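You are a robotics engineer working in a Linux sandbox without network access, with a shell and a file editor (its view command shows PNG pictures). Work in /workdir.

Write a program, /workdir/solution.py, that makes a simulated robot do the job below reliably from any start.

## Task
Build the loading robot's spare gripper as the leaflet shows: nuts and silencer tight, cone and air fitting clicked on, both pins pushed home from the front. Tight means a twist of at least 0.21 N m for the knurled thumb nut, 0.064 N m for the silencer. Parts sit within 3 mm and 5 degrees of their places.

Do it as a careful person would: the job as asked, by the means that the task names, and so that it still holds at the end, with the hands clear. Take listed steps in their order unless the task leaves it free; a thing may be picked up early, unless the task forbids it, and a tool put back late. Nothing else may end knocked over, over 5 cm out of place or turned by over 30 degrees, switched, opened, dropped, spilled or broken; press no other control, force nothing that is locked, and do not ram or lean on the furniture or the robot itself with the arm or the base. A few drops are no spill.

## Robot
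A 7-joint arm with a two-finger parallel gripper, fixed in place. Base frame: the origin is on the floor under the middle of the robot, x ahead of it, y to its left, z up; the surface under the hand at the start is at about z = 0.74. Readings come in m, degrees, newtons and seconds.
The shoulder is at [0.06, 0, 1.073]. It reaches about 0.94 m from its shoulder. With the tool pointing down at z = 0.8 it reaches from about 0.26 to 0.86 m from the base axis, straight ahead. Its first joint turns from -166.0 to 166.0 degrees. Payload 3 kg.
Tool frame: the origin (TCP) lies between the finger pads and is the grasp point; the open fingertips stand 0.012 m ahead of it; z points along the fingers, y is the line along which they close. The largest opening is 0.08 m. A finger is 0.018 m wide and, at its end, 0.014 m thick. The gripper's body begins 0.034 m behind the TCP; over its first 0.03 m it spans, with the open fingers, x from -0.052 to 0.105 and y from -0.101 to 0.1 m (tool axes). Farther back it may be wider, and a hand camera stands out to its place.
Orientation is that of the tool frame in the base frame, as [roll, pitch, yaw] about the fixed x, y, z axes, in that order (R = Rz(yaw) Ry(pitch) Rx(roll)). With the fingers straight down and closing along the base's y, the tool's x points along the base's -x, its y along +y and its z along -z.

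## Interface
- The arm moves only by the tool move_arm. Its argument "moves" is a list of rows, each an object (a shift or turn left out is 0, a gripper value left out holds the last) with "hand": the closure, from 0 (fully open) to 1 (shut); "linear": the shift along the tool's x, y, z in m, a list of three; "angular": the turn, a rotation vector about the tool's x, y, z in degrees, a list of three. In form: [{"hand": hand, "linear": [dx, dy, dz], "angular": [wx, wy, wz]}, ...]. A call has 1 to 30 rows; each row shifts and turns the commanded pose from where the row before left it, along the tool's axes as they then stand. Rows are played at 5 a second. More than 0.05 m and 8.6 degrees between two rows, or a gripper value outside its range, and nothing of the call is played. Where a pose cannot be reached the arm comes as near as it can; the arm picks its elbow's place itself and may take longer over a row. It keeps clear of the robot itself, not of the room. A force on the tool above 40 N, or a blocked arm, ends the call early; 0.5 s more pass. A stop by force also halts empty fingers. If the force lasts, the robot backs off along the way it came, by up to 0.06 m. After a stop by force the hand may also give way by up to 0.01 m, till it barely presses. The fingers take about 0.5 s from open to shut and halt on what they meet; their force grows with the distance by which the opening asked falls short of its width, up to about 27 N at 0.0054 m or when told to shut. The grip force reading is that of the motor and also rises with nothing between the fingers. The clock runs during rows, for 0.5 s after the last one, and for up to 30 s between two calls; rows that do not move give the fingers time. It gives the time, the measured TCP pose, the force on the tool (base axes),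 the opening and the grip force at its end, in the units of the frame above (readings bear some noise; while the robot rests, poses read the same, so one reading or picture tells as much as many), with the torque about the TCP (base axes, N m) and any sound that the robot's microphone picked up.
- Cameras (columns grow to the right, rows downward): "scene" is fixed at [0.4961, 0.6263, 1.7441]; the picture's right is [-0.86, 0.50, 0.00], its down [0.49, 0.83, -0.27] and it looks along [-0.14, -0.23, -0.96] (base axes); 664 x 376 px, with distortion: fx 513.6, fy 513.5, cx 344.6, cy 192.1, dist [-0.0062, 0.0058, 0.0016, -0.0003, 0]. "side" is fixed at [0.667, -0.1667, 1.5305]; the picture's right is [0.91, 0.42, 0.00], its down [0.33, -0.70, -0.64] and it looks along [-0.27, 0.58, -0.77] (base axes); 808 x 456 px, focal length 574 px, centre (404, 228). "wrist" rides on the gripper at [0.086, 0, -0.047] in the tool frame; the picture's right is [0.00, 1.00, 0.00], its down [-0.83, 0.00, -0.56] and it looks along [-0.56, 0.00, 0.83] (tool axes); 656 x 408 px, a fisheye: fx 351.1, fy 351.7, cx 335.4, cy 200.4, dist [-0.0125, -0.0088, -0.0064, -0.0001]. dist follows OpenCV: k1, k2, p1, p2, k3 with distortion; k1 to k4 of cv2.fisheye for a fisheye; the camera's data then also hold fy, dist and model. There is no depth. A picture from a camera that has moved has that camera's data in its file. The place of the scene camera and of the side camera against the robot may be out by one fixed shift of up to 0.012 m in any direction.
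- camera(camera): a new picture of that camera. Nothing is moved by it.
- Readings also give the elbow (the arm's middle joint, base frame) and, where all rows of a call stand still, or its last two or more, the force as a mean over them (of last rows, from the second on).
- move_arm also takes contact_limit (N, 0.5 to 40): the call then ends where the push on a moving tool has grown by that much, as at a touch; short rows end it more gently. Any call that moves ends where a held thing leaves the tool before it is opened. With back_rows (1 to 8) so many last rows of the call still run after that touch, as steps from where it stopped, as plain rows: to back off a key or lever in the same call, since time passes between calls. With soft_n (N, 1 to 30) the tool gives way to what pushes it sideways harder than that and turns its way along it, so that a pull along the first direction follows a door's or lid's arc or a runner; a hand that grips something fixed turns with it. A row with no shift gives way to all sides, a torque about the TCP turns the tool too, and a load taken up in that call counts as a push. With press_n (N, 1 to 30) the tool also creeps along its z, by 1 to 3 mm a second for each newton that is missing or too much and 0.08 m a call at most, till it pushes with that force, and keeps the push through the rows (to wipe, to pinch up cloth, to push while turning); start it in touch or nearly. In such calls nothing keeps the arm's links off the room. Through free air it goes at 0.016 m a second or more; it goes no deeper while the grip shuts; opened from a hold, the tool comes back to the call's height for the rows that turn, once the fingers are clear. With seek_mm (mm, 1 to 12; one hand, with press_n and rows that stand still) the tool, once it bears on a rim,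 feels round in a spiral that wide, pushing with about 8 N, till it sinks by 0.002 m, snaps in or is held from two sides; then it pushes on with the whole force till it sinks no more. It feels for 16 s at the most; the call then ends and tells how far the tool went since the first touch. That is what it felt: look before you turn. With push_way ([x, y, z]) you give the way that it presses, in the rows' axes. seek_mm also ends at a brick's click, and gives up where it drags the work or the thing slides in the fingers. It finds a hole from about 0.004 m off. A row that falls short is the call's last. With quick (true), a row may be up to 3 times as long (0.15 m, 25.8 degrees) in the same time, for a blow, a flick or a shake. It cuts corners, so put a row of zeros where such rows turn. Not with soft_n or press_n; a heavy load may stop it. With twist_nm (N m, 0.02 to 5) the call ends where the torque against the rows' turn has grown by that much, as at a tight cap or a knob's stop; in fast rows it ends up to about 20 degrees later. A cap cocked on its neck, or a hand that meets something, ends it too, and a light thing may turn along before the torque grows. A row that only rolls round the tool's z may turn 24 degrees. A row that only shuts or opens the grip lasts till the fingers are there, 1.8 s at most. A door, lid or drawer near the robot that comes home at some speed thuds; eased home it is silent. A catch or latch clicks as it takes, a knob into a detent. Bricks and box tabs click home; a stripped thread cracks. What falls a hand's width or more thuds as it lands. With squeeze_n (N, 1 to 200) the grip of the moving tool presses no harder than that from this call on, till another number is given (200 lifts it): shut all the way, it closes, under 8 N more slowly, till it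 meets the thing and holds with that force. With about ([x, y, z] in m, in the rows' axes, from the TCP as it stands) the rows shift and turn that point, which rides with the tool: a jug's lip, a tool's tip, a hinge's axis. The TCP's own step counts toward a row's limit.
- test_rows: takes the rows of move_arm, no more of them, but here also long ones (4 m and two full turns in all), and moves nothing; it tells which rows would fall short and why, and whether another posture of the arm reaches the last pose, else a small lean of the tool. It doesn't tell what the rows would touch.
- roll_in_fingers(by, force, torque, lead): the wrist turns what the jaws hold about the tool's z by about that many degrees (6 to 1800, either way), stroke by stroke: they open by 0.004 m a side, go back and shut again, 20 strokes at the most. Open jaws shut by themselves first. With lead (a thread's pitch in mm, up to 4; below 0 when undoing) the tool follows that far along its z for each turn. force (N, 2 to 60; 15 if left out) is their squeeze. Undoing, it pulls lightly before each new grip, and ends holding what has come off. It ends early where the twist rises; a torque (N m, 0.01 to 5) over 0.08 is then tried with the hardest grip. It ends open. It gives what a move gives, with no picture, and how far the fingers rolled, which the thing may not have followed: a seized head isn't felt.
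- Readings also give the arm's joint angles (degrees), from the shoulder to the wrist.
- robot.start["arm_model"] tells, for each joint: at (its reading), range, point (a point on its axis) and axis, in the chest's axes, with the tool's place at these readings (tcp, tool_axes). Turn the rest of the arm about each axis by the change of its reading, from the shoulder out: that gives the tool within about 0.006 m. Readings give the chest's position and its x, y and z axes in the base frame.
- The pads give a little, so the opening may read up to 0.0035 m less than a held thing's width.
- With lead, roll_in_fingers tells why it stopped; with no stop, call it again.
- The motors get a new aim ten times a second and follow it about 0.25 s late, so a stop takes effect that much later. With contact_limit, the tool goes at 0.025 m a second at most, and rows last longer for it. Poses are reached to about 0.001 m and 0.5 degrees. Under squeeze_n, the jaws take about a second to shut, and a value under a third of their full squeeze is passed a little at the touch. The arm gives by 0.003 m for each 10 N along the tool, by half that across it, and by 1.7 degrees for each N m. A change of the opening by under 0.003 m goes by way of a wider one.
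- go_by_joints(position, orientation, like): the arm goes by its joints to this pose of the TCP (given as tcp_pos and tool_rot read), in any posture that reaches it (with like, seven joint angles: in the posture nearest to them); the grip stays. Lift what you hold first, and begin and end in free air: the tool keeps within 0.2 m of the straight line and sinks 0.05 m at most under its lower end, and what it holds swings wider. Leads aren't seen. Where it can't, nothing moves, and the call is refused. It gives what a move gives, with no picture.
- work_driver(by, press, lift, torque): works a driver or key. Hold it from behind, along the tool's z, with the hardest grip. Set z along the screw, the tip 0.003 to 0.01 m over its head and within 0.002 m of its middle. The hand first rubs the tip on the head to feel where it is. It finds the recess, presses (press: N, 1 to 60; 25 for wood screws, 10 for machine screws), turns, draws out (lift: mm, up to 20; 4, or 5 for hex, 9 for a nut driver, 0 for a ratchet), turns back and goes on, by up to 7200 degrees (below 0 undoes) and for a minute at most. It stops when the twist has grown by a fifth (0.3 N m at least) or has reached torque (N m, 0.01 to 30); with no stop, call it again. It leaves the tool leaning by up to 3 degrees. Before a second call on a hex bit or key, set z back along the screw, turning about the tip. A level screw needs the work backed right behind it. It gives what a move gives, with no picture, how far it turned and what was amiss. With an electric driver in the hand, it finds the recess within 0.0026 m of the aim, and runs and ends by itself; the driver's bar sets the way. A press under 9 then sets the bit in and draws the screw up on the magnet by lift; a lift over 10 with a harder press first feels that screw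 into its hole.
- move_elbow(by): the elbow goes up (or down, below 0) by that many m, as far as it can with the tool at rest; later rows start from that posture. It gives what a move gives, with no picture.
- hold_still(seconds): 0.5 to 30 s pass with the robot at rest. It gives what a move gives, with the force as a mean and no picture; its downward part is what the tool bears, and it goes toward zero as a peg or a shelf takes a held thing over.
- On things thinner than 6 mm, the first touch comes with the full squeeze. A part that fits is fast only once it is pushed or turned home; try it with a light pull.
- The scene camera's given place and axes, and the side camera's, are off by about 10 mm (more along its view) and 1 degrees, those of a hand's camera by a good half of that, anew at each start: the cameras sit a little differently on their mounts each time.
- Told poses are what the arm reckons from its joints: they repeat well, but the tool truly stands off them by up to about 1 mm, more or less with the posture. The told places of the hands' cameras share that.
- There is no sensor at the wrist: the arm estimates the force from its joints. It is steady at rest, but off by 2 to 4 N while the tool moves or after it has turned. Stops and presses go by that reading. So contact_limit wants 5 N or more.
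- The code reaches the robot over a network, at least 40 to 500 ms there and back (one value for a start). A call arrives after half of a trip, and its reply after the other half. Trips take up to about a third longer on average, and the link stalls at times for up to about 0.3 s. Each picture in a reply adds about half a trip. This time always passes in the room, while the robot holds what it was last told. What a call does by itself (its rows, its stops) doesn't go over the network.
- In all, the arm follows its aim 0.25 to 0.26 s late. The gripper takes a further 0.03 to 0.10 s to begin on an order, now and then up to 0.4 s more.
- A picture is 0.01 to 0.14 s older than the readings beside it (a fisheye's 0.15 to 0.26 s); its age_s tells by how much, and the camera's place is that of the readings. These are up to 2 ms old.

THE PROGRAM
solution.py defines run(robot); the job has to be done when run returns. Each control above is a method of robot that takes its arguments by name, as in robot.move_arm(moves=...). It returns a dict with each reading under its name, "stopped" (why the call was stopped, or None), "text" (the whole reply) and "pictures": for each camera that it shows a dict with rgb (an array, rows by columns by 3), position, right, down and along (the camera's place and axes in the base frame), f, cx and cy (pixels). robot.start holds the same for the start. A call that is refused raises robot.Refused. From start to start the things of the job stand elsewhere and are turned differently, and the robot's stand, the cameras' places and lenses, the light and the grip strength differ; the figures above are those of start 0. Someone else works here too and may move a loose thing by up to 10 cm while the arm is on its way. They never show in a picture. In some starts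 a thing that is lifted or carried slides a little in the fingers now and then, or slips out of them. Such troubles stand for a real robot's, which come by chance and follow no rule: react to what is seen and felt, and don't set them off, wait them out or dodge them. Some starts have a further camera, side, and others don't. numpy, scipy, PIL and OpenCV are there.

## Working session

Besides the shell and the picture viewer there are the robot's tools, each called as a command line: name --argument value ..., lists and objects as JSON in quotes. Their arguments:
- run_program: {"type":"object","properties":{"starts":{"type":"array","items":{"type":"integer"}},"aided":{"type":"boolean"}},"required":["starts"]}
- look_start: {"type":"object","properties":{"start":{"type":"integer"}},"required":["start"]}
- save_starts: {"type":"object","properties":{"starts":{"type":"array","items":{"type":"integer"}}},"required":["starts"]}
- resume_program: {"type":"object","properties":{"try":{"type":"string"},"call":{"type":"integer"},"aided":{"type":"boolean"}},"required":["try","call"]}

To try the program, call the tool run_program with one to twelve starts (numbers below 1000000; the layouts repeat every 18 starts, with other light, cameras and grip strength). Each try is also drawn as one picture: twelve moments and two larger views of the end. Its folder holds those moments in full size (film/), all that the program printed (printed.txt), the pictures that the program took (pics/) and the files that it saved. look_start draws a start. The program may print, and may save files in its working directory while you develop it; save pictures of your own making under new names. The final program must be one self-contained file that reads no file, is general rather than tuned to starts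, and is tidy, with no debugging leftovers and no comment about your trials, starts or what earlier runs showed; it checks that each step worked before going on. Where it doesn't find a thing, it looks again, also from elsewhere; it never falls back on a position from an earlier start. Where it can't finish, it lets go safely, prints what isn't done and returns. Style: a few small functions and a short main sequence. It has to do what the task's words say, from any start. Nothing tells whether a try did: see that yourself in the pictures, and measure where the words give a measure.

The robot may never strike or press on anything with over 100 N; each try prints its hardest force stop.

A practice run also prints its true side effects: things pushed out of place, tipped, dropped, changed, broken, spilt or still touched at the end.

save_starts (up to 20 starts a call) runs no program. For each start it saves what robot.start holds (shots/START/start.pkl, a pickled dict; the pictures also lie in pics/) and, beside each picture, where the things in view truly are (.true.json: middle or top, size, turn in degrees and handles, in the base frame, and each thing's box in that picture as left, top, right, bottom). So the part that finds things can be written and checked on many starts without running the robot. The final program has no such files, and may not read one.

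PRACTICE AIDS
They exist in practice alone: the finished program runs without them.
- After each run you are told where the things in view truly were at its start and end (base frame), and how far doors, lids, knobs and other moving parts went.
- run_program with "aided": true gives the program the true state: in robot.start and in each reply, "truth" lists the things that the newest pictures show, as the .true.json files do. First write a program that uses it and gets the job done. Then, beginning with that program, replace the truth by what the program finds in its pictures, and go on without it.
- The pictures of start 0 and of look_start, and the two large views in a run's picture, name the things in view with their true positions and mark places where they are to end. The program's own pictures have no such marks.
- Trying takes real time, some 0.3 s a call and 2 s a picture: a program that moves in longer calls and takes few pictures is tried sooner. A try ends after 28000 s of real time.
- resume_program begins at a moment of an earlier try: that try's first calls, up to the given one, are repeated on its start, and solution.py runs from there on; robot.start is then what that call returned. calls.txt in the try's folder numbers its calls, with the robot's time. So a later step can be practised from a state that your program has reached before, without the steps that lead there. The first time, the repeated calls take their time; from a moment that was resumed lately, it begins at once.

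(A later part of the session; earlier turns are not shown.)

run_program --starts '[36,38,39,40,42,43,44,46,48,50,51,52]' --aided true

```text
start 36: the program ran to its end; ended at 1576 s after 826 calls; force stops 0; side effects: none; picture: runs/014_start36/film.png
truly, at the start (base frame, m): seal collar middle [0.194, 0.629, 0.744], turned -111.0 degrees; cylinder barrel middle [0.245, 0.49, 0.769], turned 55.0 degrees; piston middle [0.196, 0.409, 0.796], turned 138.0 degrees; return spring middle [0.294, 0.675, 0.756], turned -70.0 degrees; gripper head middle [0.297, 0.286, 0.758], turned -42.0 degrees; rod bush middle [0.335, 0.54, 0.759], turned -78.0 degrees; gripper jaw middle [0.53, 0.47, 0.782], turned -171.0 degrees; lock pin middle [0.459, 0.163, 0.756], turned -45.0 degrees; jaw pad middle [0.462, 0.572, 0.757], turned -108.0 degrees; gripper jaw middle [0.665, 0.347, 0.745], turned -139.0 degrees; lock pin middle [0.502, 0.121, 0.756], turned -45.0 degrees; jaw pad middle [0.557, 0.229, 0.757], turned -160.0 degrees; drive cone middle [0.317, 0.615, 0.754], turned -50.0 degrees; knurled thumb nut middle [0.129, 0.432, 0.75], turned -36.0 degrees; knurled thumb nut middle [0.148, 0.546, 0.75], turned -10.0 degrees; air fitting middle [0.679, 0.226, 0.765], turned -45.0 degrees
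truly, at the end (base frame, m): seal collar middle [0.413, 0.386, 0.776], turned -68.0 degrees; cylinder barrel middle [0.413, 0.386, 0.809], turned 54.0 degrees; piston middle [0.413, 0.386, 0.844], turned 103.0 degrees; return spring middle [0.415, 0.385, 0.818], turned -99.0 degrees; gripper head middle [0.414, 0.385, 0.857], turned -45.0 degrees; rod bush middle [0.414, 0.385, 0.86], turned 0.0 degrees; gripper jaw middle [0.393, 0.407, 0.895], turned -45.0 degrees; lock pin middle [0.384, 0.398, 0.864], turned -43.0 degrees; jaw pad middle [0.392, 0.408, 0.925], turned -45.0 degrees; gripper jaw middle [0.436, 0.363, 0.895], turned 135.0 degrees; lock pin middle [0.428, 0.354, 0.864], turned -43.0 degrees; jaw pad middle [0.436, 0.364, 0.925], turned 135.0 degrees; drive cone middle [0.413, 0.386, 0.9], turned -66.0 degrees; knurled thumb nut middle [0.47, 0.329, 0.863], turned 24.0 degrees; knurled thumb nut middle [0.357, 0.442, 0.863], turned 33.0 degrees; air fitting middle [0.333, 0.39, 0.781], turned -63.0 degrees
Trying again: the bush slipped out of the fingers.
Trying again: the arm did not get to where it was sent.
The gripper is built.

start 38: the program ran to its end; ended at 1254 s after 761 calls; force stops 0; side effects: none; picture: runs/014_start38/film.png
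truly, at the start (base frame, m): seal collar middle [0.139, 0.669, 0.744], turned 139.0 degrees; cylinder barrel middle [0.203, 0.624, 0.769], turned 89.0 degrees; piston middle [0.404, 0.69, 0.796], turned -61.0 degrees; return spring middle [0.069, 0.528, 0.756], turned -132.0 degrees; gripper head middle [0.247, 0.357, 0.758], turned -41.0 degrees; rod bush middle [0.262, 0.438, 0.759], turned 75.0 degrees; gripper jaw middle [0.748, 0.296, 0.782], turned -83.0 degrees; lock pin middle [0.418, 0.258, 0.756], turned 90.0 degrees; jaw pad middle [0.492, 0.542, 0.757], turned -173.0 degrees; gripper jaw middle [0.492, 0.359, 0.782], turned -170.0 degrees; lock pin middle [0.466, 0.227, 0.756], turned -45.0 degrees; jaw pad middle [0.484, 0.12, 0.757], turned 144.0 degrees; drive cone middle [0.216, 0.779, 0.754], turned 170.0 degrees; knurled thumb nut middle [0.124, 0.598, 0.75], turned -63.0 degrees; knurled thumb nut middle [0.044, 0.679, 0.75], turned 107.0 degrees; air fitting middle [0.643, 0.332, 0.765], turned -45.0 degrees
truly, at the end (base frame, m): seal collar middle [0.378, 0.492, 0.776], turned 126.0 degrees; cylinder barrel middle [0.379, 0.492, 0.809], turned 74.0 degrees; piston middle [0.378, 0.491, 0.844], turned -62.0 degrees; return spring middle [0.377, 0.491, 0.818], turned -160.0 degrees; gripper head middle [0.378, 0.492, 0.857], turned -45.0 degrees; rod bush middle [0.378, 0.492, 0.86], turned 150.0 degrees; gripper jaw middle [0.357, 0.514, 0.895], turned -45.0 degrees; lock pin middle [0.391, 0.462, 0.864], turned -46.0 degrees; jaw pad middle [0.4, 0.471, 0.925], turned -44.0 degrees; gripper jaw middle [0.4, 0.471, 0.895], turned 136.0 degrees; lock pin middle [0.348, 0.505, 0.864], turned -47.0 degrees; jaw pad middle [0.356, 0.515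, 0.925], turned 135.0 degrees; drive cone middle [0.378, 0.491, 0.9], turned 169.0 degrees; knurled thumb nut middle [0.322, 0.548, 0.863], turned -15.0 degrees; knurled thumb nut middle [0.435, 0.435, 0.863], turned 147.0 degrees; air fitting middle [0.298, 0.496, 0.781], turned -50.0 degrees
The gripper is built.

start 39: the program ran to its end; ended at 1476 s after 785 calls; force stops 0; side effects: none; picture: runs/014_start39/film.png
truly, at the start (base frame, m): seal collar middle [-0.007, 0.56, 0.744], turned -60.0 degrees; cylinder barrel middle [0.288, 0.585, 0.769], turned 31.0 degrees; piston middle [0.432, 0.477, 0.796], turned 124.0 degrees; return spring middle [0.371, 0.508, 0.756], turned -125.0 degrees; gripper head middle [0.318, 0.239, 0.758], turned -45.0 degrees; rod bush middle [0.168, 0.441, 0.759], turned 31.0 degrees; gripper jaw middle [0.476, 0.206, 0.782], turned 53.0 degrees; lock pin middle [0.424, 0.128, 0.756], turned -45.0 degrees; jaw pad middle [0.742, 0.339, 0.757], turned -69.0 degrees; gripper jaw middle [0.572, 0.127, 0.782], turned 17.0 degrees; lock pin middle [0.466, 0.085, 0.756], turned -45.0 degrees; jaw pad middle [0.573, 0.346, 0.757], turned 59.0 degrees; drive cone middle [0.135, 0.494, 0.754], turned -19.0 degrees; knurled thumb nut middle [0.094, 0.433, 0.75], turned -34.0 degrees; knurled thumb nut middle [0.048, 0.511, 0.75], turned -92.0 degrees; air fitting middle [0.646, 0.21, 0.762], turned -137.0 degrees
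truly, at the end (base frame, m): seal collar middle [0.379, 0.35, 0.776], turned -75.0 degrees; cylinder barrel middle [0.378, 0.35, 0.809], turned 27.0 degrees; piston middle [0.378, 0.351, 0.844], turned 126.0 degrees; return spring middle [0.377, 0.352, 0.818], turned -171.0 degrees; gripper head middle [0.379, 0.351, 0.857], turned -45.0 degrees; rod bush middle [0.378, 0.35, 0.86], turned 61.0 degrees; gripper jaw middle [0.401, 0.329, 0.895], turned -45.0 degrees; lock pin middle [0.348, 0.364, 0.864], turned -47.0 degrees; jaw pad middle [0.358, 0.372, 0.925], turned -45.0 degrees; gripper jaw middle [0.357, 0.373, 0.895], turned 135.0 degrees; lock pin middle [0.392, 0.32, 0.864], turned -43.0 degrees; jaw pad middle [0.401, 0.329, 0.925], turned 135.0 degrees; drive cone middle [0.378, 0.351, 0.9], turned -61.0 degrees; knurled thumb nut middle [0.435, 0.294, 0.863], turned -20.0 degrees; knurled thumb nut middle [0.322, 0.407, 0.863], turned -50.0 degrees; air fitting middle [0.298, 0.354, 0.781], turned -125.0 degrees
The gripper is built.

start 40: the program ran to its end; ended at 1512 s after 796 calls; force stops 2, the hardest at 40 N; side effects: none; picture: runs/014_start40/film.png
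truly, at the start (base frame, m): seal collar middle [0.475, 0.551, 0.744], turned -165.0 degrees; cylinder barrel middle [0.565, 0.34, 0.769], turned -88.0 degrees; piston middle [0.473, 0.238, 0.796], turned -55.0 degrees; return spring middle [0.57, 0.281, 0.756], turned 43.0 degrees; gripper head middle [0.727, 0.097, 0.758], turned 98.0 degrees; rod bush middle [0.694, 0.248, 0.759], turned 143.0 degrees; gripper jaw middle [0.782, -0.197, 0.782], turned 40.0 degrees; lock pin middle [0.49, -0.06, 0.756], turned -90.0 degrees; jaw pad middle [0.505, -0.253, 0.757], turned 172.0 degrees; gripper jaw middle [0.66, -0.135, 0.786], turned -72.0 degrees; lock pin middle [0.492, -0.112, 0.756], turned -123.0 degrees; jaw pad middle [0.52, -0.179, 0.757], turned 136.0 degrees; drive cone middle [0.618, 0.452, 0.754], turned -91.0 degrees; knurled thumb nut middle [0.485, 0.411, 0.75], turned -103.0 degrees; knurled thumb nut middle [0.567, 0.509, 0.75], turned -96.0 degrees; air fitting middle [0.69, -0.17, 0.765], turned -90.0 degrees
truly, at the end (base frame, m): seal collar middle [0.615, 0.13, 0.776], turned 164.0 degrees; cylinder barrel middle [0.615, 0.13, 0.809], turned -98.0 degrees; piston middle [0.615, 0.13, 0.844], turned -73.0 degrees; return spring middle [0.616, 0.128, 0.818], turned 14.0 degrees; gripper head middle [0.616, 0.129, 0.857], turned 90.0 degrees; rod bush middle [0.616, 0.13, 0.86], turned -125.0 degrees; gripper jaw middle [0.616, 0.16, 0.895], turned 90.0 degrees; lock pin middle [0.603, 0.099, 0.864], turned 89.0 degrees; jaw pad middle [0.616, 0.161, 0.925], turned -90.0 degrees; gripper jaw middle [0.616, 0.099, 0.895], turned 90.0 degrees; lock pin middle [0.603, 0.161, 0.864], turned -92.0 degrees; jaw pad middle [0.616, 0.099,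 0.925], turned 90.0 degrees; drive cone middle [0.615, 0.13, 0.9], turned -104.0 degrees; knurled thumb nut middle [0.615, 0.05, 0.863], turned -56.0 degrees; knurled thumb nut middle [0.615, 0.21, 0.863], turned -46.0 degrees; air fitting middle [0.561, 0.19, 0.781], turned 140.0 degrees
Trying again: the fingers did not close on the collar.
Trying again: the pin slipped out of the fingers.
The gripper is built.

start 42: the program ran to its end; ended at 1270 s after 783 calls; force stops 0; side effects: none; picture: runs/014_start42/film.png
truly, at the start (base frame, m): seal collar middle [0.215, 0.584, 0.744], turned 132.0 degrees; cylinder barrel middle [0.53, 0.483, 0.769], turned -12.0 degrees; piston middle [0.418, 0.602, 0.796], turned -167.0 degrees; return spring middle [0.385, 0.33, 0.756], turned 170.0 degrees; gripper head middle [0.192, 0.458, 0.758], turned 124.0 degrees; rod bush middle [0.334, 0.697, 0.759], turned 87.0 degrees; gripper jaw middle [0.472, 0.523, 0.782], turned 62.0 degrees; lock pin middle [0.424, 0.269, 0.756], turned -45.0 degrees; jaw pad middle [0.513, 0.16, 0.757], turned 130.0 degrees; gripper jaw middle [0.506, 0.368, 0.782], turned 131.0 degrees; lock pin middle [0.466, 0.227, 0.756], turned -45.0 degrees; jaw pad middle [0.302, 0.364, 0.757], turned -68.0 degrees; drive cone middle [0.205, 0.8, 0.754], turned -7.0 degrees; knurled thumb nut middle [0.119, 0.635, 0.75], turned -62.0 degrees; knurled thumb nut middle [0.125, 0.761, 0.75], turned -5.0 degrees; air fitting middle [0.657, 0.3, 0.752], turned -167.0 degrees
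truly, at the end (base frame, m): seal collar middle [0.379, 0.491, 0.776], turned 109.0 degrees; cylinder barrel middle [0.379, 0.491, 0.809], turned 107.0 degrees; piston middle [0.379, 0.491, 0.844], turned -172.0 degrees; return spring middle [0.378, 0.493, 0.818], turned -144.0 degrees; gripper head middle [0.379, 0.492, 0.857], turned 135.0 degrees; rod bush middle [0.379, 0.492, 0.86], turned 165.0 degrees; gripper jaw middle [0.401, 0.47, 0.895], turned -45.0 degrees; lock pin middle [0.392, 0.461, 0.864], turned -44.0 degrees; jaw pad middle [0.357, 0.514, 0.925], turned 135.0 degrees; gripper jaw middle [0.357, 0.514, 0.895], turned 135.0 degrees; lock pin middle [0.347, 0.504, 0.864], turned -46.0 degrees; jaw pad middle [0.401, 0.471, 0.925], turned -45.0 degrees; drive cone middle [0.379, 0.491, 0.9], turned -3.0 degrees; knurled thumb nut middle [0.322, 0.548, 0.863], turned -5.0 degrees; knurled thumb nut middle [0.435, 0.435, 0.863], turned 54.0 degrees; air fitting middle [0.298, 0.496, 0.781], turned -91.0 degrees
The gripper is built.

start 43: the program ran to its end; ended at 1406 s after 787 calls; force stops 2, the hardest at 40 N; side effects: none; picture: runs/014_start43/film.png
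truly, at the start (base frame, m): seal collar middle [0.008, 0.755, 0.744], turned 168.0 degrees; cylinder barrel middle [0.115, 0.527, 0.769], turned -153.0 degrees; piston middle [-0.055, 0.677, 0.796], turned 79.0 degrees; return spring middle [0.379, 0.362, 0.756], turned 109.0 degrees; gripper head middle [0.219, 0.345, 0.758], turned -43.0 degrees; rod bush middle [0.256, 0.668, 0.759], turned -175.0 degrees; gripper jaw middle [0.533, 0.328, 0.786], turned 66.0 degrees; lock pin middle [0.353, 0.269, 0.756], turned -45.0 degrees; jaw pad middle [0.487, 0.255, 0.757], turned -63.0 degrees; gripper jaw middle [0.469, 0.52, 0.782], turned 83.0 degrees; lock pin middle [0.395, 0.227, 0.756], turned -45.0 degrees; jaw pad middle [0.368, 0.601, 0.757], turned 23.0 degrees; drive cone middle [0.133, 0.765, 0.754], turned 151.0 degrees; knurled thumb nut middle [0.146, 0.664, 0.75], turned -26.0 degrees; knurled thumb nut middle [-0.028, 0.599, 0.75], turned -74.0 degrees; air fitting middle [0.6, 0.363, 0.748], turned -48.0 degrees
truly, at the end (base frame, m): seal collar middle [0.308, 0.491, 0.776], turned 156.0 degrees; cylinder barrel middle [0.307, 0.492, 0.809], turned -167.0 degrees; piston middle [0.308, 0.492, 0.844], turned 47.0 degrees; return spring middle [0.308, 0.493, 0.818], turned 48.0 degrees; gripper head middle [0.308, 0.492, 0.857], turned -45.0 degrees; rod bush middle [0.308, 0.492, 0.86], turned -178.0 degrees; gripper jaw middle [0.286, 0.514, 0.895], turned 135.0 degrees; lock pin middle [0.321, 0.461, 0.864], turned -43.0 degrees; jaw pad middle [0.286, 0.514, 0.925], turned -45.0 degrees; gripper jaw middle [0.33, 0.47, 0.895], turned 135.0 degrees; lock pin middle [0.277, 0.505, 0.864], turned -46.0 degrees; jaw pad middle [0.33, 0.47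, 0.925], turned 135.0 degrees; drive cone middle [0.308, 0.492, 0.9], turned 129.0 degrees; knurled thumb nut middle [0.364, 0.435, 0.863], turned 4.0 degrees; knurled thumb nut middle [0.251, 0.548, 0.863], turned -38.0 degrees; air fitting middle [0.227, 0.496, 0.781], turned -109.0 degrees
Trying again: the head slipped out of the fingers.
Trying again: the nut slipped out of the fingers.
The gripper is built.

start 44: the program ran to its end; ended at 1262 s after 754 calls; force stops 1, the hardest at 40 N; side effects: none; picture: runs/014_start44/film.png
truly, at the start (base frame, m): seal collar middle [0.691, 0.482, 0.744], turned 170.0 degrees; cylinder barrel middle [0.586, 0.345, 0.769], turned 70.0 degrees; piston middle [0.693, 0.331, 0.796], turned -109.0 degrees; return spring middle [0.373, 0.528, 0.756], turned 151.0 degrees; gripper head middle [0.418, 0.168, 0.758], turned 93.0 degrees; rod bush middle [0.351, 0.266, 0.759], turned -159.0 degrees; gripper jaw middle [0.481, -0.224, 0.782], turned 104.0 degrees; lock pin middle [0.44, -0.059, 0.756], turned -90.0 degrees; jaw pad middle [0.528, -0.1, 0.757], turned 132.0 degrees; gripper jaw middle [0.665, 0.138, 0.782], turned -107.0 degrees; lock pin middle [0.44, -0.119, 0.756], turned -90.0 degrees; jaw pad middle [0.565, -0.162, 0.757], turned -85.0 degrees; drive cone middle [0.52, 0.404, 0.754], turned -88.0 degrees; knurled thumb nut middle [0.488, 0.285, 0.75], turned -74.0 degrees; knurled thumb nut middle [0.448, 0.443, 0.75], turned -103.0 degrees; air fitting middle [0.64, -0.17, 0.765], turned -90.0 degrees
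truly, at the end (base frame, m): seal collar middle [0.565, 0.13, 0.776], turned -170.0 degrees; cylinder barrel middle [0.565, 0.131, 0.809], turned 62.0 degrees; piston middle [0.565, 0.131, 0.844], turned -122.0 degrees; return spring middle [0.565, 0.131, 0.818], turned 112.0 degrees; gripper head middle [0.565, 0.13, 0.857], turned 90.0 degrees; rod bush middle [0.565, 0.131, 0.86], turned -128.0 degrees; gripper jaw middle [0.565, 0.161, 0.895], turned -90.0 degrees; lock pin middle [0.552, 0.099, 0.864], turned -89.0 degrees; jaw pad middle [0.565, 0.1, 0.925], turned 90.0 degrees; gripper jaw middle [0.565, 0.1, 0.895], turned 90.0 degrees; lock pin middle [0.553, 0.161, 0.864], turned -92.0 degrees; jaw pad middle [0.565, 0.161, 0.925], turned -90.0 degrees; drive cone middle [0.565, 0.131, 0.9], turned -109.0 degrees; knurled thumb nut middle [0.565, 0.05, 0.863], turned 26.0 degrees; knurled thumb nut middle [0.565, 0.21, 0.863], turned -64.0 degrees; air fitting middle [0.511, 0.19, 0.781], turned -24.0 degrees
The gripper is built.

start 46: the program ran to its end; ended at 1190 s after 760 calls; force stops 1, the hardest at 40 N; side effects: none; picture: runs/014_start46/film.png
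truly, at the start (base frame, m): seal collar middle [0.456, 0.503, 0.744], turned 119.0 degrees; cylinder barrel middle [0.618, 0.229, 0.769], turned 95.0 degrees; piston middle [0.345, 0.474, 0.796], turned -24.0 degrees; return spring middle [0.317, 0.181, 0.756], turned 30.0 degrees; gripper head middle [0.38, 0.138, 0.758], turned -85.0 degrees; rod bush middle [0.588, 0.334, 0.759], turned 2.0 degrees; gripper jaw middle [0.514, -0.183, 0.782], turned -138.0 degrees; lock pin middle [0.39, -0.059, 0.756], turned -90.0 degrees; jaw pad middle [0.662, -0.022, 0.757], turned -125.0 degrees; gripper jaw middle [0.643, 0.056, 0.782], turned 132.0 degrees; lock pin middle [0.39, -0.119, 0.756], turned -90.0 degrees; jaw pad middle [0.613, 0.163, 0.757], turned -40.0 degrees; drive cone middle [0.447, 0.397, 0.754], turned 82.0 degrees; knurled thumb nut middle [0.372, 0.299, 0.75], turned -129.0 degrees; knurled thumb nut middle [0.394, 0.387, 0.75], turned -76.0 degrees; air fitting middle [0.57, -0.161, 0.762], turned 93.0 degrees
truly, at the end (base frame, m): seal collar middle [0.515, 0.13, 0.776], turned 106.0 degrees; cylinder barrel middle [0.514, 0.13, 0.809], turned 114.0 degrees; piston middle [0.515, 0.13, 0.844], turned -66.0 degrees; return spring middle [0.515, 0.129, 0.818], turned 68.0 degrees; gripper head middle [0.516, 0.13, 0.857], turned -90.0 degrees; rod bush middle [0.515, 0.129, 0.86], turned 72.0 degrees; gripper jaw middle [0.516, 0.161, 0.895], turned -90.0 degrees; lock pin middle [0.503, 0.161, 0.864], turned -92.0 degrees; jaw pad middle [0.516, 0.161, 0.925], turned -90.0 degrees; gripper jaw middle [0.516, 0.099, 0.895], turned -90.0 degrees; lock pin middle [0.502, 0.099, 0.864], turned -88.0 degrees; jaw pad middle [0.516, 0.099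, 0.925], turned -90.0 degrees; drive cone middle [0.515, 0.13, 0.9], turned 69.0 degrees; knurled thumb nut middle [0.515, 0.05, 0.863], turned -91.0 degrees; knurled thumb nut middle [0.515, 0.21, 0.863], turned -29.0 degrees; air fitting middle [0.461, 0.19, 0.781], turned 111.0 degrees
The gripper is built.

start 48: the program ran to its end; ended at 1434 s after 842 calls; force stops 0; side effects: none; picture: runs/014_start48/film.png
truly, at the start (base frame, m): seal collar middle [0.108, 0.525, 0.744], turned 27.0 degrees; cylinder barrel middle [0.233, 0.616, 0.769], turned 160.0 degrees; piston middle [0.195, 0.807, 0.796], turned 125.0 degrees; return spring middle [0.201, 0.538, 0.756], turned 156.0 degrees; gripper head middle [0.221, 0.385, 0.758], turned -36.0 degrees; rod bush middle [0.275, 0.564, 0.759], turned -178.0 degrees; gripper jaw middle [0.636, 0.394, 0.782], turned 143.0 degrees; lock pin middle [0.374, 0.195, 0.756], turned 140.0 degrees; jaw pad middle [0.311, 0.272, 0.757], turned 67.0 degrees; gripper jaw middle [0.459, 0.451, 0.756], turned 44.0 degrees; lock pin middle [0.431, 0.191, 0.756], turned -45.0 degrees; jaw pad middle [0.49, 0.28, 0.757], turned 1.0 degrees; drive cone middle [0.139, 0.711, 0.754], turned 60.0 degrees; knurled thumb nut middle [0.143, 0.58, 0.75], turned -43.0 degrees; knurled thumb nut middle [0.032, 0.558, 0.75], turned -12.0 degrees; air fitting middle [0.608, 0.297, 0.765], turned -45.0 degrees
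truly, at the end (base frame, m): seal collar middle [0.343, 0.456, 0.776], turned 60.0 degrees; cylinder barrel middle [0.344, 0.456, 0.809], turned 149.0 degrees; piston middle [0.343, 0.456, 0.844], turned 154.0 degrees; return spring middle [0.341, 0.456, 0.818], turned -119.0 degrees; gripper head middle [0.343, 0.455, 0.857], turned -45.0 degrees; rod bush middle [0.343, 0.456, 0.86], turned 151.0 degrees; gripper jaw middle [0.321, 0.477, 0.895], turned 135.0 degrees; lock pin middle [0.313, 0.469, 0.864], turned -46.0 degrees; jaw pad middle [0.366, 0.434, 0.925], turned 135.0 degrees; gripper jaw middle [0.365, 0.434, 0.895], turned -45.0 degrees; lock pin middle [0.356, 0.424, 0.864], turned -43.0 degrees; jaw pad middle [0.321, 0.478, 0.925], turned -45.0 degrees; drive cone middle [0.343, 0.456, 0.9], turned 67.0 degrees; knurled thumb nut middle [0.4, 0.4, 0.863], turned 10.0 degrees; knurled thumb nut middle [0.286, 0.513, 0.863], turned 39.0 degrees; air fitting middle [0.262, 0.46, 0.781], turned -72.0 degrees
Trying again: the fingers did not close on the nut.
The gripper is built.

start 50: the program ran to its end; ended at 1351 s after 864 calls; force stops 1, the hardest at 40 N; side effects: none; picture: runs/014_start50/film.png
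truly, at the start (base frame, m): seal collar middle [0.373, -0.009, 0.744], turned -171.0 degrees; cylinder barrel middle [0.562, -0.052, 0.769], turned -101.0 degrees; piston middle [0.503, -0.325, 0.796], turned -19.0 degrees; return spring middle [0.567, -0.154, 0.756], turned 21.0 degrees; gripper head middle [0.325, -0.195, 0.758], turned 165.0 degrees; rod bush middle [0.43, -0.362, 0.759], turned 41.0 degrees; gripper jaw middle [0.09, -0.5, 0.782], turned 59.0 degrees; lock pin middle [0.042, -0.374, 0.748], turned -68.0 degrees; jaw pad middle [0.355, -0.504, 0.757], turned -133.0 degrees; gripper jaw middle [0.403, -0.399, 0.782], turned -103.0 degrees; lock pin middle [0.015, -0.466, 0.756], turned -135.0 degrees; jaw pad middle [0.29, -0.581, 0.757], turned 32.0 degrees; drive cone middle [0.493, -0.253, 0.754], turned 154.0 degrees; knurled thumb nut middle [0.473, -0.163, 0.75], turned -140.0 degrees; knurled thumb nut middle [0.469, -0.055, 0.75], turned 164.0 degrees; air fitting middle [0.12, -0.643, 0.765], turned -135.0 degrees
truly, at the end (base frame, m): seal collar middle [0.279, -0.378, 0.776], turned 172.0 degrees; cylinder barrel middle [0.279, -0.379, 0.809], turned -109.0 degrees; piston middle [0.279, -0.379, 0.844], turned -40.0 degrees; return spring middle [0.279, -0.379, 0.818], turned -45.0 degrees; gripper head middle [0.279, -0.377, 0.857], turned -135.0 degrees; rod bush middle [0.28, -0.378, 0.86], turned 60.0 degrees; gripper jaw middle [0.302, -0.356, 0.895], turned -135.0 degrees; lock pin middle [0.249, -0.391, 0.864], turned -134.0 degrees; jaw pad middle [0.258, -0.399, 0.925], turned -135.0 degrees; gripper jaw middle [0.258, -0.399, 0.895], turned -135.0 degrees; lock pin middle [0.293, -0.347, 0.864], turned -138.0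 degrees; jaw pad middle [0.302, -0.356, 0.925], turned 45.0 degrees; drive cone middle [0.279, -0.379, 0.9], turned 136.0 degrees; knurled thumb nut middle [0.336, -0.322, 0.863], turned -79.0 degrees; knurled thumb nut middle [0.223, -0.435, 0.863], turned -138.0 degrees; air fitting middle [0.284, -0.298, 0.781], turned -10.0 degrees
Trying again: the head slipped out of the fingers.
The gripper is built.

start 51: the program ran to its end; ended at 1230 s after 791 calls; force stops 0; side effects: none; picture: runs/014_start51/film.png
truly, at the start (base frame, m): seal collar middle [0.013, 0.541, 0.744], turned 179.0 degrees; cylinder barrel middle [0.241, 0.599, 0.769], turned -98.0 degrees; piston middle [0.183, 0.527, 0.796], turned -41.0 degrees; return spring middle [0.13, 0.482, 0.756], turned 53.0 degrees; gripper head middle [0.26, 0.291, 0.758], turned 114.0 degrees; rod bush middle [0.176, 0.432, 0.759], turned -29.0 degrees; gripper jaw middle [0.444, 0.547, 0.782], turned -36.0 degrees; lock pin middle [0.398, 0.205, 0.751], turned -119.0 degrees; jaw pad middle [0.617, 0.394, 0.757], turned 5.0 degrees; gripper jaw middle [0.541, 0.451, 0.782], turned -37.0 degrees; lock pin middle [0.466, 0.156, 0.756], turned -45.0 degrees; jaw pad middle [0.769, 0.324, 0.757], turned 5.0 degrees; drive cone middle [0.142, 0.56, 0.754], turned -58.0 degrees; knurled thumb nut middle [0.109, 0.527, 0.75], turned -45.0 degrees; knurled thumb nut middle [0.073, 0.603, 0.75], turned 123.0 degrees; air fitting middle [0.623, 0.287, 0.762], turned -51.0 degrees
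truly, at the end (base frame, m): seal collar middle [0.378, 0.421, 0.776], turned 142.0 degrees; cylinder barrel middle [0.379, 0.421, 0.809], turned -105.0 degrees; piston middle [0.379, 0.421, 0.844], turned -59.0 degrees; return spring middle [0.379, 0.42, 0.818], turned 48.0 degrees; gripper head middle [0.378, 0.421, 0.857], turned 135.0 degrees; rod bush middle [0.379, 0.422, 0.86], turned -2.0 degrees; gripper jaw middle [0.401, 0.399, 0.895], turned -45.0 degrees; lock pin middle [0.348, 0.434, 0.864], turned -45.0 degrees; jaw pad middle [0.357, 0.443, 0.925], turned -45.0 degrees; gripper jaw middle [0.357, 0.443, 0.895], turned -45.0 degrees; lock pin middle [0.392, 0.39, 0.864], turned -44.0 degrees; jaw pad middle [0.401, 0.399, 0.925], turned -45.0 degrees; drive cone middle [0.379, 0.421, 0.9], turned -96.0 degrees; knurled thumb nut middle [0.435, 0.364, 0.863], turned 31.0 degrees; knurled thumb nut middle [0.322, 0.477, 0.863], turned 172.0 degrees; air fitting middle [0.298, 0.425, 0.781], turned 115.0 degrees
Trying again: the fingers cannot get at the silencer.
Trying again: the bush slipped out of the fingers.
The gripper is built.

start 52: the program ran to its end; ended at 1227 s after 816 calls; force stops 0; side effects: none; picture: runs/014_start52/film.png
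truly, at the start (base frame, m): seal collar middle [0.503, 0.357, 0.744], turned -173.0 degrees; cylinder barrel middle [0.804, 0.01, 0.769], turned -126.0 degrees; piston middle [0.762, 0.142, 0.796], turned 10.0 degrees; return spring middle [0.696, 0.368, 0.756], turned -29.0 degrees; gripper head middle [0.507, 0.003, 0.758], turned 109.0 degrees; rod bush middle [0.785, 0.232, 0.759], turned -178.0 degrees; gripper jaw middle [0.726, 0.081, 0.782], turned -27.0 degrees; lock pin middle [0.54, -0.259, 0.756], turned -90.0 degrees; jaw pad middle [0.81, -0.18, 0.757], turned -89.0 degrees; gripper jaw middle [0.633, -0.323, 0.782], turned 177.0 degrees; lock pin middle [0.54, -0.319, 0.756], turned -90.0 degrees; jaw pad middle [0.799, -0.102, 0.757], turned 134.0 degrees; drive cone middle [0.688, 0.189, 0.754], turned -119.0 degrees; knurled thumb nut middle [0.638, 0.117, 0.75], turned -101.0 degrees; knurled thumb nut middle [0.533, 0.273, 0.75], turned -84.0 degrees; air fitting middle [0.74, -0.37, 0.765], turned -90.0 degrees
truly, at the end (base frame, m): seal collar middle [0.665, -0.07, 0.776], turned 171.0 degrees; cylinder barrel middle [0.665, -0.07, 0.809], turned -83.0 degrees; piston middle [0.666, -0.071, 0.844], turned 13.0 degrees; return spring middle [0.666, -0.072, 0.818], turned -65.0 degrees; gripper head middle [0.665, -0.07, 0.857], turned 90.0 degrees; rod bush middle [0.666, -0.07, 0.86], turned -131.0 degrees; gripper jaw middle [0.666, -0.101, 0.895], turned -90.0 degrees; lock pin middle [0.653, -0.101, 0.864], turned -89.0 degrees; jaw pad middle [0.665, -0.038, 0.925], turned -90.0 degrees; gripper jaw middle [0.665, -0.039, 0.895], turned -90.0 degrees; lock pin middle [0.653, -0.039, 0.864], turned -92.0 degrees; jaw pad middle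 [0.666, -0.101, 0.925], turned -90.0 degrees; drive cone middle [0.666, -0.071, 0.9], turned -165.0 degrees; knurled thumb nut middle [0.665, -0.15, 0.863], turned 41.0 degrees; knurled thumb nut middle [0.665, 0.01, 0.863], turned -18.0 degrees; air fitting middle [0.611, -0.01, 0.781], turned -47.0 degrees
The gripper is built.
```

```bash
cd /workdir; mkdir -p bak && cp -r src bak/src_014; for s in 40 43 44 46 50; do echo "=== $s"; grep -n -B2 -A2 "passed its limit\|blocked" runs/014_start$s/trace.txt | cut -d- -f2- | cut -c1-230; grep "passed its limit\|blocked" runs/014_start$s/log.txt | cut -c1-330; done
```

```text
=== 40
#322 619s   push True [17.2, 7.2] at [-0.   0.5  7.2] F [-0.5 -0.7 -0.9] J [-7, 26, 29, 118, -20, 41, -106]
#326 627s   thread caught 100 left 6.9
81:#445 818s     ! ['stopped in row 1: the force on the tool passed its limit at 40 N (the readings are from after the stop); the commanded pose is now the measured one']
#456 834s   fasten True [75/100] 29! 26! left 1.6 F [1.4 1.7 1.5]
#460 843s   straighten [-4, 22, 25, 117, -13, 43, -85] > [20, -12, 1, 131, 0, 61, 21]
-
#478 875s   push True [17.2, 7.0] at [0.3 0.4 7. ] F [-0.7 -0.7  0.2] J [-24, 20, 29, 126, -17, 36, -128]
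#482 884s   thread caught 110 left 6.6
92:#582 1043s     ! ['stopped in row 5: the force on the tool passed its limit at 40 N (the readings are from after the stop); the commanded pose is now the measured one']
#602 1072s   fasten True [95/110] 11! 11! left 1.1 F [-0.4 -0.3  0.8]
#606 1081s   straighten [-19, 17, 24, 125, -10, 40, -122] > [5, -12, 0, 131, 0, 61, 6]
#445 move_arm n=1 {'squeeze_n': 30} t: 818.4 | tcp_pos: [0.6154, 0.2089, 0.8744] | tool_rot: [179.9, 0.0, -39.6] | wrist_force: [0.8, -1.0, 0.0] | mean force: [0.92, -1.18, -0.26] | wrist_torque: [-0.15, 0.28, -0.03] | gripper_width: 0.0282 | grip_force: 31.9 | joint angles: [-6.9, 26.5, 28.1, 117.3, -18.9, 40.5, -107.2] | stops
#582 move_arm n=5 {} t: 1043.2 | tcp_pos: [0.615, 0.0502, 0.875] | tool_rot: [-180.0, 0.1, -94.5] | wrist_force: [0.8, 0.1, -1.1] | wrist_torque: [-0.02, 0.19, -0.21] | gripper_width: 0.0278 | grip_force: 31.6 | joint angles: [-9.8, 19.2, 14.8, 125.8, -8.0, 35.9, -74.9] | stops so far: 2, the hardest at 40 N | stopped in row 5: 
=== 43
#307 563s   push True [16.6, 7.6] at [0.  0.5 7.6] F [-0.1 -0.3  0.2] J [44, 23, 27, 121, -19, 39, -102]
#311 571s   thread caught 100 left 7.2
79:#431 753s     ! ['stopped in row 4: the force on the tool passed its limit at 40 N (the readings are from after the stop); the commanded pose is now the measured one']
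#441 765s   fasten True [70/100] 1! 0! left 2.6 F [0.4 1.1 1. ]
#445 774s   straighten [40, 22, 32, 120, -16, 42, -103] > [68, -12, 3, 131, 1, 61, 26]
-
#482 838s   push True [17.3, 7.4] at [-0.3  0.6  7.4] F [-1.9 -0.6  0.5] J [51, 14, 4, 132, -4, 33, -132]
#486 846s   thread caught 110 left 7.1
97:#586 996s     ! ['stopped in row 5: the force on the tool passed its limit at 40 N (the readings are from after the stop); the commanded pose is now the measured one']
#606 1024s   fasten True [90/110] 56! 7! left 1.5 F [-0.4  0.2  0.5]
#610 1031s   inspect -0.5 [(-0.5, 0.89), (8.8, 0.23), (4.1, 0.23)] err [ 0.8 -0.2  0.8] tilt 0
#431 move_arm n=5 {} t: 753.1 | tcp_pos: [0.2518, 0.5473, 0.8752] | tool_rot: [179.7, 0.4, -29.1] | wrist_force: [-1.3, -3.7, 0.2] | wrist_torque: [0.27, -0.18, 0.25] | gripper_width: 0.0279 | grip_force: 28.9 | joint angles: [48.1, 23.4, 22.6, 120.5, -13.5, 38.7, -71.2] | stops so far: 1, the hardest at 40 N | stopped in row 4:
#586 move_arm n=5 {} t: 996.0 | tcp_pos: [0.3641, 0.434, 0.8762] | tool_rot: [-179.7, 0.1, -81.0] | wrist_force: [-1.2, 0.5, -1.0] | wrist_torque: [0.1, -0.38, -0.03] | gripper_width: 0.0283 | grip_force: 27.0 | joint angles: [55.5, 14.8, -0.5, 131.7, -0.1, 33.2, -43.9] | stops so far: 2, the hardest at 40 N | stopped in row 5: 
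=== 44
#451 729s   push True [7.7] at [ 0.4 -0.1  7.7] F [-1.  -0.6  1. ] J [25, 12, -19, 136, 6, 33, -144]
#455 736s   thread caught 110 left 7.2
88:#560 884s     ! ['stopped in row 4: the force on the tool passed its limit at 40 N (the readings are from after the stop); the commanded pose is now the measured one']
#575 902s   fasten True [95/110] 16! 19! left 0.0 F [ 2.6 -1.6  0.4]
#579 908s   inspect 0.0 [(0.0, 0.81), (3.2, 0.37), (8.8, 0.2)] err [0.  0.1 0.6] tilt 0
#560 move_arm n=5 {} t: 884.1 | tcp_pos: [0.5648, 0.0493, 0.8749] | tool_rot: [-179.7, 0.3, -76.1] | wrist_force: [2.0, 1.3, -1.0] | wrist_torque: [0.06, 0.4, -0.15] | gripper_width: 0.0275 | grip_force: 33.1 | joint angles: [23.2, 12.6, -17.1, 136.2, 7.6, 31.8, -103.8] | stops so far: 1, the hardest at 40 N | stopped in row 4: 
=== 46
#293 469s   push True [17.1, 7.6] at [ 0.3 -0.2  7.6] F [ 1.9  2.5 -3.3] J [-17, 14, 40, 137, -19, 33, -106]
#297 476s   thread caught 110 left 7.2
77:#376 582s     ! ['stopped in row 1: the force on the tool passed its limit at 40 N (the readings are from after the stop); the commanded pose is now the measured one']
#417 637s   fasten True [75/110] 15! 25! left 1.5 F [-0.5  2.4  1.3]
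#421 645s   straighten [-3, 9, 28, 137, -7, 35, -90] > [23, -12, 2, 131, 0, 61, 25]
#376 move_arm n=1 {'squeeze_n': 30} t: 581.9 | tcp_pos: [0.5145, 0.2106, 0.877] | tool_rot: [-179.9, -0.2, -35.6] | wrist_force: [1.2, -0.7, 0.5] | mean force: [-1.39, -2.25, 4.0] | wrist_torque: [-0.02, -0.11, -0.05] | gripper_width: 0.0395 | grip_force: 4.1 | joint angles: [-8.8, 13.1, 32.5, 137.2, -13.5, 32.3, -109.8] | stops
=== 50
#369 566s   push True [16.7, 6.8] at [ 0.8 -0.4  6.8] F [ 2.   3.  -2.2] J [-62, 0, 13, 152, -1, 26, -144]
#373 573s   thread caught 100 left 6.5
84:#493 725s     ! ['stopped in row 4: the force on the tool passed its limit at 40 N (the readings are from after the stop); the commanded pose is now the measured one']
#508 741s   fasten True [100/100] 100 16! 15! left 2.2 F [-1.3 -2.1  0.9]
#512 749s   straighten [-27, -4, -22, 152, -3, 32, -127] > [-50, -12, 0, 131, 0, 61, -5]
#493 move_arm n=5 {} t: 725.0 | tcp_pos: [0.3358, -0.3219, 0.8759] | tool_rot: [-179.9, 0.0, -137.0] | wrist_force: [2.5, 0.4, -1.5] | wrist_torque: [-0.35, -0.02, -0.14] | gripper_width: 0.0283 | grip_force: 26.5 | joint angles: [-26.7, 1.0, -22.6, 152.0, 0.9, 26.9, -93.0] | stops so far: 1, the hardest at 40 N | stopped in row
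```

```bash
cd /workdir && for s in 36 38 39 40 42 43 44 46 48 50 51 52; do echo "=== $s $(grep -c straighten runs/014_start$s/trace.txt) straightens, $(grep -c 'went since' runs/014_start$s/trace.txt) seeks; fasten $(grep 'fasten.*\[.*/' runs/014_start$s/trace.txt | sed 's/.*fasten \(.*\) left.*/\1/' | tr '\n' ';')"; echo "  insp $(grep ' inspect ' runs/014_start$s/trace.txt | awk '{print $4}' | tr '\n' ' ')"; grep ">> T\|FORGET\|push False\|out of reach\|look False\|set down" runs/014_start$s/trace.txt | cut -c1-170; done
```

```text
=== 36 8 straightens, 2 seeks; fasten True [135/70] 25! 1!;True [85/105] 50! 23!;True [105/105] 1! 1!;
  insp -0.1 -0.2 -0.5 0.2 -0.1 0 -0.2 -0.2 0.1 None 0.5 0.4 0.9 1.0 None 0.0 0.8 -0.3 -0.1 
#598 1067s >> Trying again: the bush slipped out of the fingers.
#680 1233s   set down at [357.2 -92.  -24.5]
#723 1332s     ! ['out of reach, approached as far as the arm can: row 12 (row 12: joint 5, 6 at its end (1 is at the shoulder); short by 0.008 m and 1.0 degrees)']
#723 1332s >> Trying again: the arm did not get to where it was sent.
#723 1332s   set down at [ -90.4 -132.8  -23.7]
#724 1333s     ! ['out of reach, approached as far as the arm can: row 1 (row 1: joint 5, 6 at its end (1 is at the shoulder); short by 0.006 m and 0.0 degrees)']
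#732 1347s     ! ['out of reach, approached as far as the arm can: row 3 (row 3: joint 5, 6 at its end (1 is at the shoulder); short by 0.013 m and 0.0 degrees)']
#737 1370s   FORGET pin[-90, -170, -25]z0.0 1.00 err [-11.7  -9.9  -0.1] tilt 74
#737 1370s   look False [-0.02, 0.31] moved [-6.4  9.2  0.1 -2.6 -1.8  0. ] err [ 1.6 -9.8 -0.1] tilt 74
#737 1370s   FORGET pin[-77, -170, -25]z0.0 1.00 err [ 1.6 -9.8 -0.1] tilt 74
#824 1573s >> The gripper is built.
=== 38 6 straightens, 2 seeks; fasten True [135/80] 13! 80 9!;True [80/110] 17! 21!;True [90/100] 25! 59!;
  insp 0.0 0.2 -0.3 0.3 0.9 0 -0.2 0.1 0.1 0.7 0.3 1.2 1.1 0.4 0.7 0.1 0.2 
#759 1251s >> The gripper is built.
=== 39 8 straightens, 2 seeks; fasten True [135/70] 70 12! 4!;True [85/105] 18! 17!;True [105/105] 18! 17!;
  insp -0.2 3.1 -0.1 -0.4 -0.1 1.3 0 -0.4 -0.2 -0.2 0.6 0.4 1.0 1.2 0.2 0.5 -0.1 0.1 
#783 1472s >> The gripper is built.
=== 40 10 straightens, 1 seeks; fasten True [135/80] 2! 71!;True [75/100] 29! 26!;True [95/110] 11! 11!;
  insp 0.1 -0.1 None -0.6 -0.2 0.6 0 -0.4 -0.1 -0.2 0.2 0.3 0.7 1.3 1.0 None 0.2 0.5 0.0 
#187 354s >> Trying again: the fingers did not close on the collar.
#193 368s   look False [0.03, 0.03] moved [ -9.1  -9.4   0.    0.    0.  -17.5] err [-80.    0.9  -0.4] tilt 0
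#193 368s   FORGET collar[-412, -148, -28] 0.86 err [-80.    0.9  -0.4] tilt 0
#727 1363s >> Trying again: the pin slipped out of the fingers.
#794 1508s >> The gripper is built.
=== 42 11 straightens, 1 seeks; fasten True [135/80] 3! 2!;True [80/110] 1! 1!;True [90/100] 6! 32!;
  insp 0.1 0.2 -0.4 0.8 1.5 0 0.1 -0.1 -0.2 0.7 0.6 1.2 1.3 1.5 0.5 0.3 -0.5 
#45 116s   set down at [336.8 -19.2 -22.7]
#443 707s   FORGET nut[-370, 11, -22] 0.85 err [-78.3 -59.6  -0.1] tilt 0
#443 707s   look False [0.0, 0.0] moved [-0.  -0.  -0.1 -0.   0.   0. ] err [-78.3 -59.6  -0.2] tilt 0
#443 707s   FORGET nut[-370, 11, -22] 0.85 err [-78.3 -59.6  -0.2] tilt 0
#781 1267s >> The gripper is built.
=== 43 9 straightens, 1 seeks; fasten True [135/85] 11! 82!;True [70/100] 1! 0!;True [90/110] 56! 7!;
  insp -0.2 -0.2 -0.8 0.1 0.2 0 None -0.4 -0.4 None -0.5 -0.2 0.1 1.0 0.5 1.0 0.9 -0.4 -0.2 
#263 481s >> Trying again: the head slipped out of the fingers.
#458 794s >> Trying again: the nut slipped out of the fingers.
#785 1403s >> The gripper is built.
=== 44 8 straightens, 1 seeks; fasten True [135/85] 1! 10!;True [75/105] 18! 23!;True [95/110] 16! 19!;
  insp 0.1 -0.1 -0.3 0.3 1.4 0 -0.3 0.3 7.6 0.0 0.4 0.6 0.7 0.7 1.6 2.2 -0.1 -0.2 
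#752 1260s >> The gripper is built.
=== 46 11 straightens, 1 seeks; fasten True [135/85] 4! 5!;True [75/110] 15! 25!;True [90/100] 44! 15!;
  insp 0.1 -0.2 0.1 -0.1 1.1 0 -0.3 -0.1 0.1 0.5 0.6 0.9 0.7 0.4 2.1 0.3 -0.1 
#190 301s   FORGET barrel[-100, 103, -3] 0.97 err [ 88.5 -21.    0.1] tilt 0
#190 301s   look False [0.01, 0.01] moved [ -9.5   1.2  -0.    0.   -0.  -10.4] err [ 86.7 -30.4   0. ] tilt 0
#190 301s   FORGET barrel[-102, 94, -3] 0.97 err [ 86.7 -30.4   0. ] tilt 0
#758 1188s >> The gripper is built.
=== 48 8 straightens, 3 seeks; fasten True [135/80] 80 80 6! 33!;True [75/105] 82! 21!;True [90/100] 17! 100 20!;
  insp -0.1 -0.1 -1.0 -0.1 0.4 0 -0.6 None 0.0 -0.0 0.2 -0.1 3.5 0.5 3.5 0.5 0.8 1.6 -0.8 -0.5 
#293 484s >> Trying again: the fingers did not close on the nut.
#297 491s   FORGET nut[-291, -147, -22] 0.88 err [-83.   34.2   0.1] tilt 0
#297 491s   look False [0.0, 0.0] moved [ 0. -0. -0.  0. -0.  0.] err [-83.   34.2   0.1] tilt 0
#297 491s   FORGET nut[-291, -147, -22] 0.88 err [-83.   34.2   0.1] tilt 0
#708 1154s   set down at [  37.  -149.9  -15.1]
#840 1431s >> The gripper is built.
=== 50 10 straightens, 6 seeks; fasten True [135/50] 16! 14!;True [100/100] 100 16! 15!;True [125/110] 110 3! 31!;
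  insp -1.3 -0.1 -1.1 -0.4 0.7 0 None -0.4 0.2 -0.4 -0.3 0.3 0.3 0.2 1.6 2.0 -0.6 -0.9 
#321 483s >> Trying again: the head slipped out of the fingers.
#787 1218s   set down at [ 330.6 -192.7  -23.1]
#862 1349s >> The gripper is built.
=== 51 9 straightens, 0 seeks; fasten True [135/75] 3! 1!;True [80/105] 1! 105 1!;True [95/100] 23! 25!;
  insp -0.3 None 2.0 -0.4 -1.0 -0.4 0.1 0 -1.0 -0.5 -0.1 None 0.3 0.1 1.1 0.9 1.1 0.9 -0.0 0.0 
#59 124s >> Trying again: the fingers cannot get at the silencer.
#615 922s >> Trying again: the bush slipped out of the fingers.
#789 1228s >> The gripper is built.
=== 52 4 straightens, 3 seeks; fasten True [135/60] 5! 1!;True [95/100] 1! 6!;True [110/100] 28! 57!;
  insp 0.2 3.0 -0.1 -0.5 -0.9 0.2 0 -0.4 0.2 0.0 0.3 0.8 1.0 1.1 1.3 1.2 -0.4 0.2 
#61 123s   set down at [ 373.3 -141.   -19.4]
#814 1225s >> The gripper is built.
```

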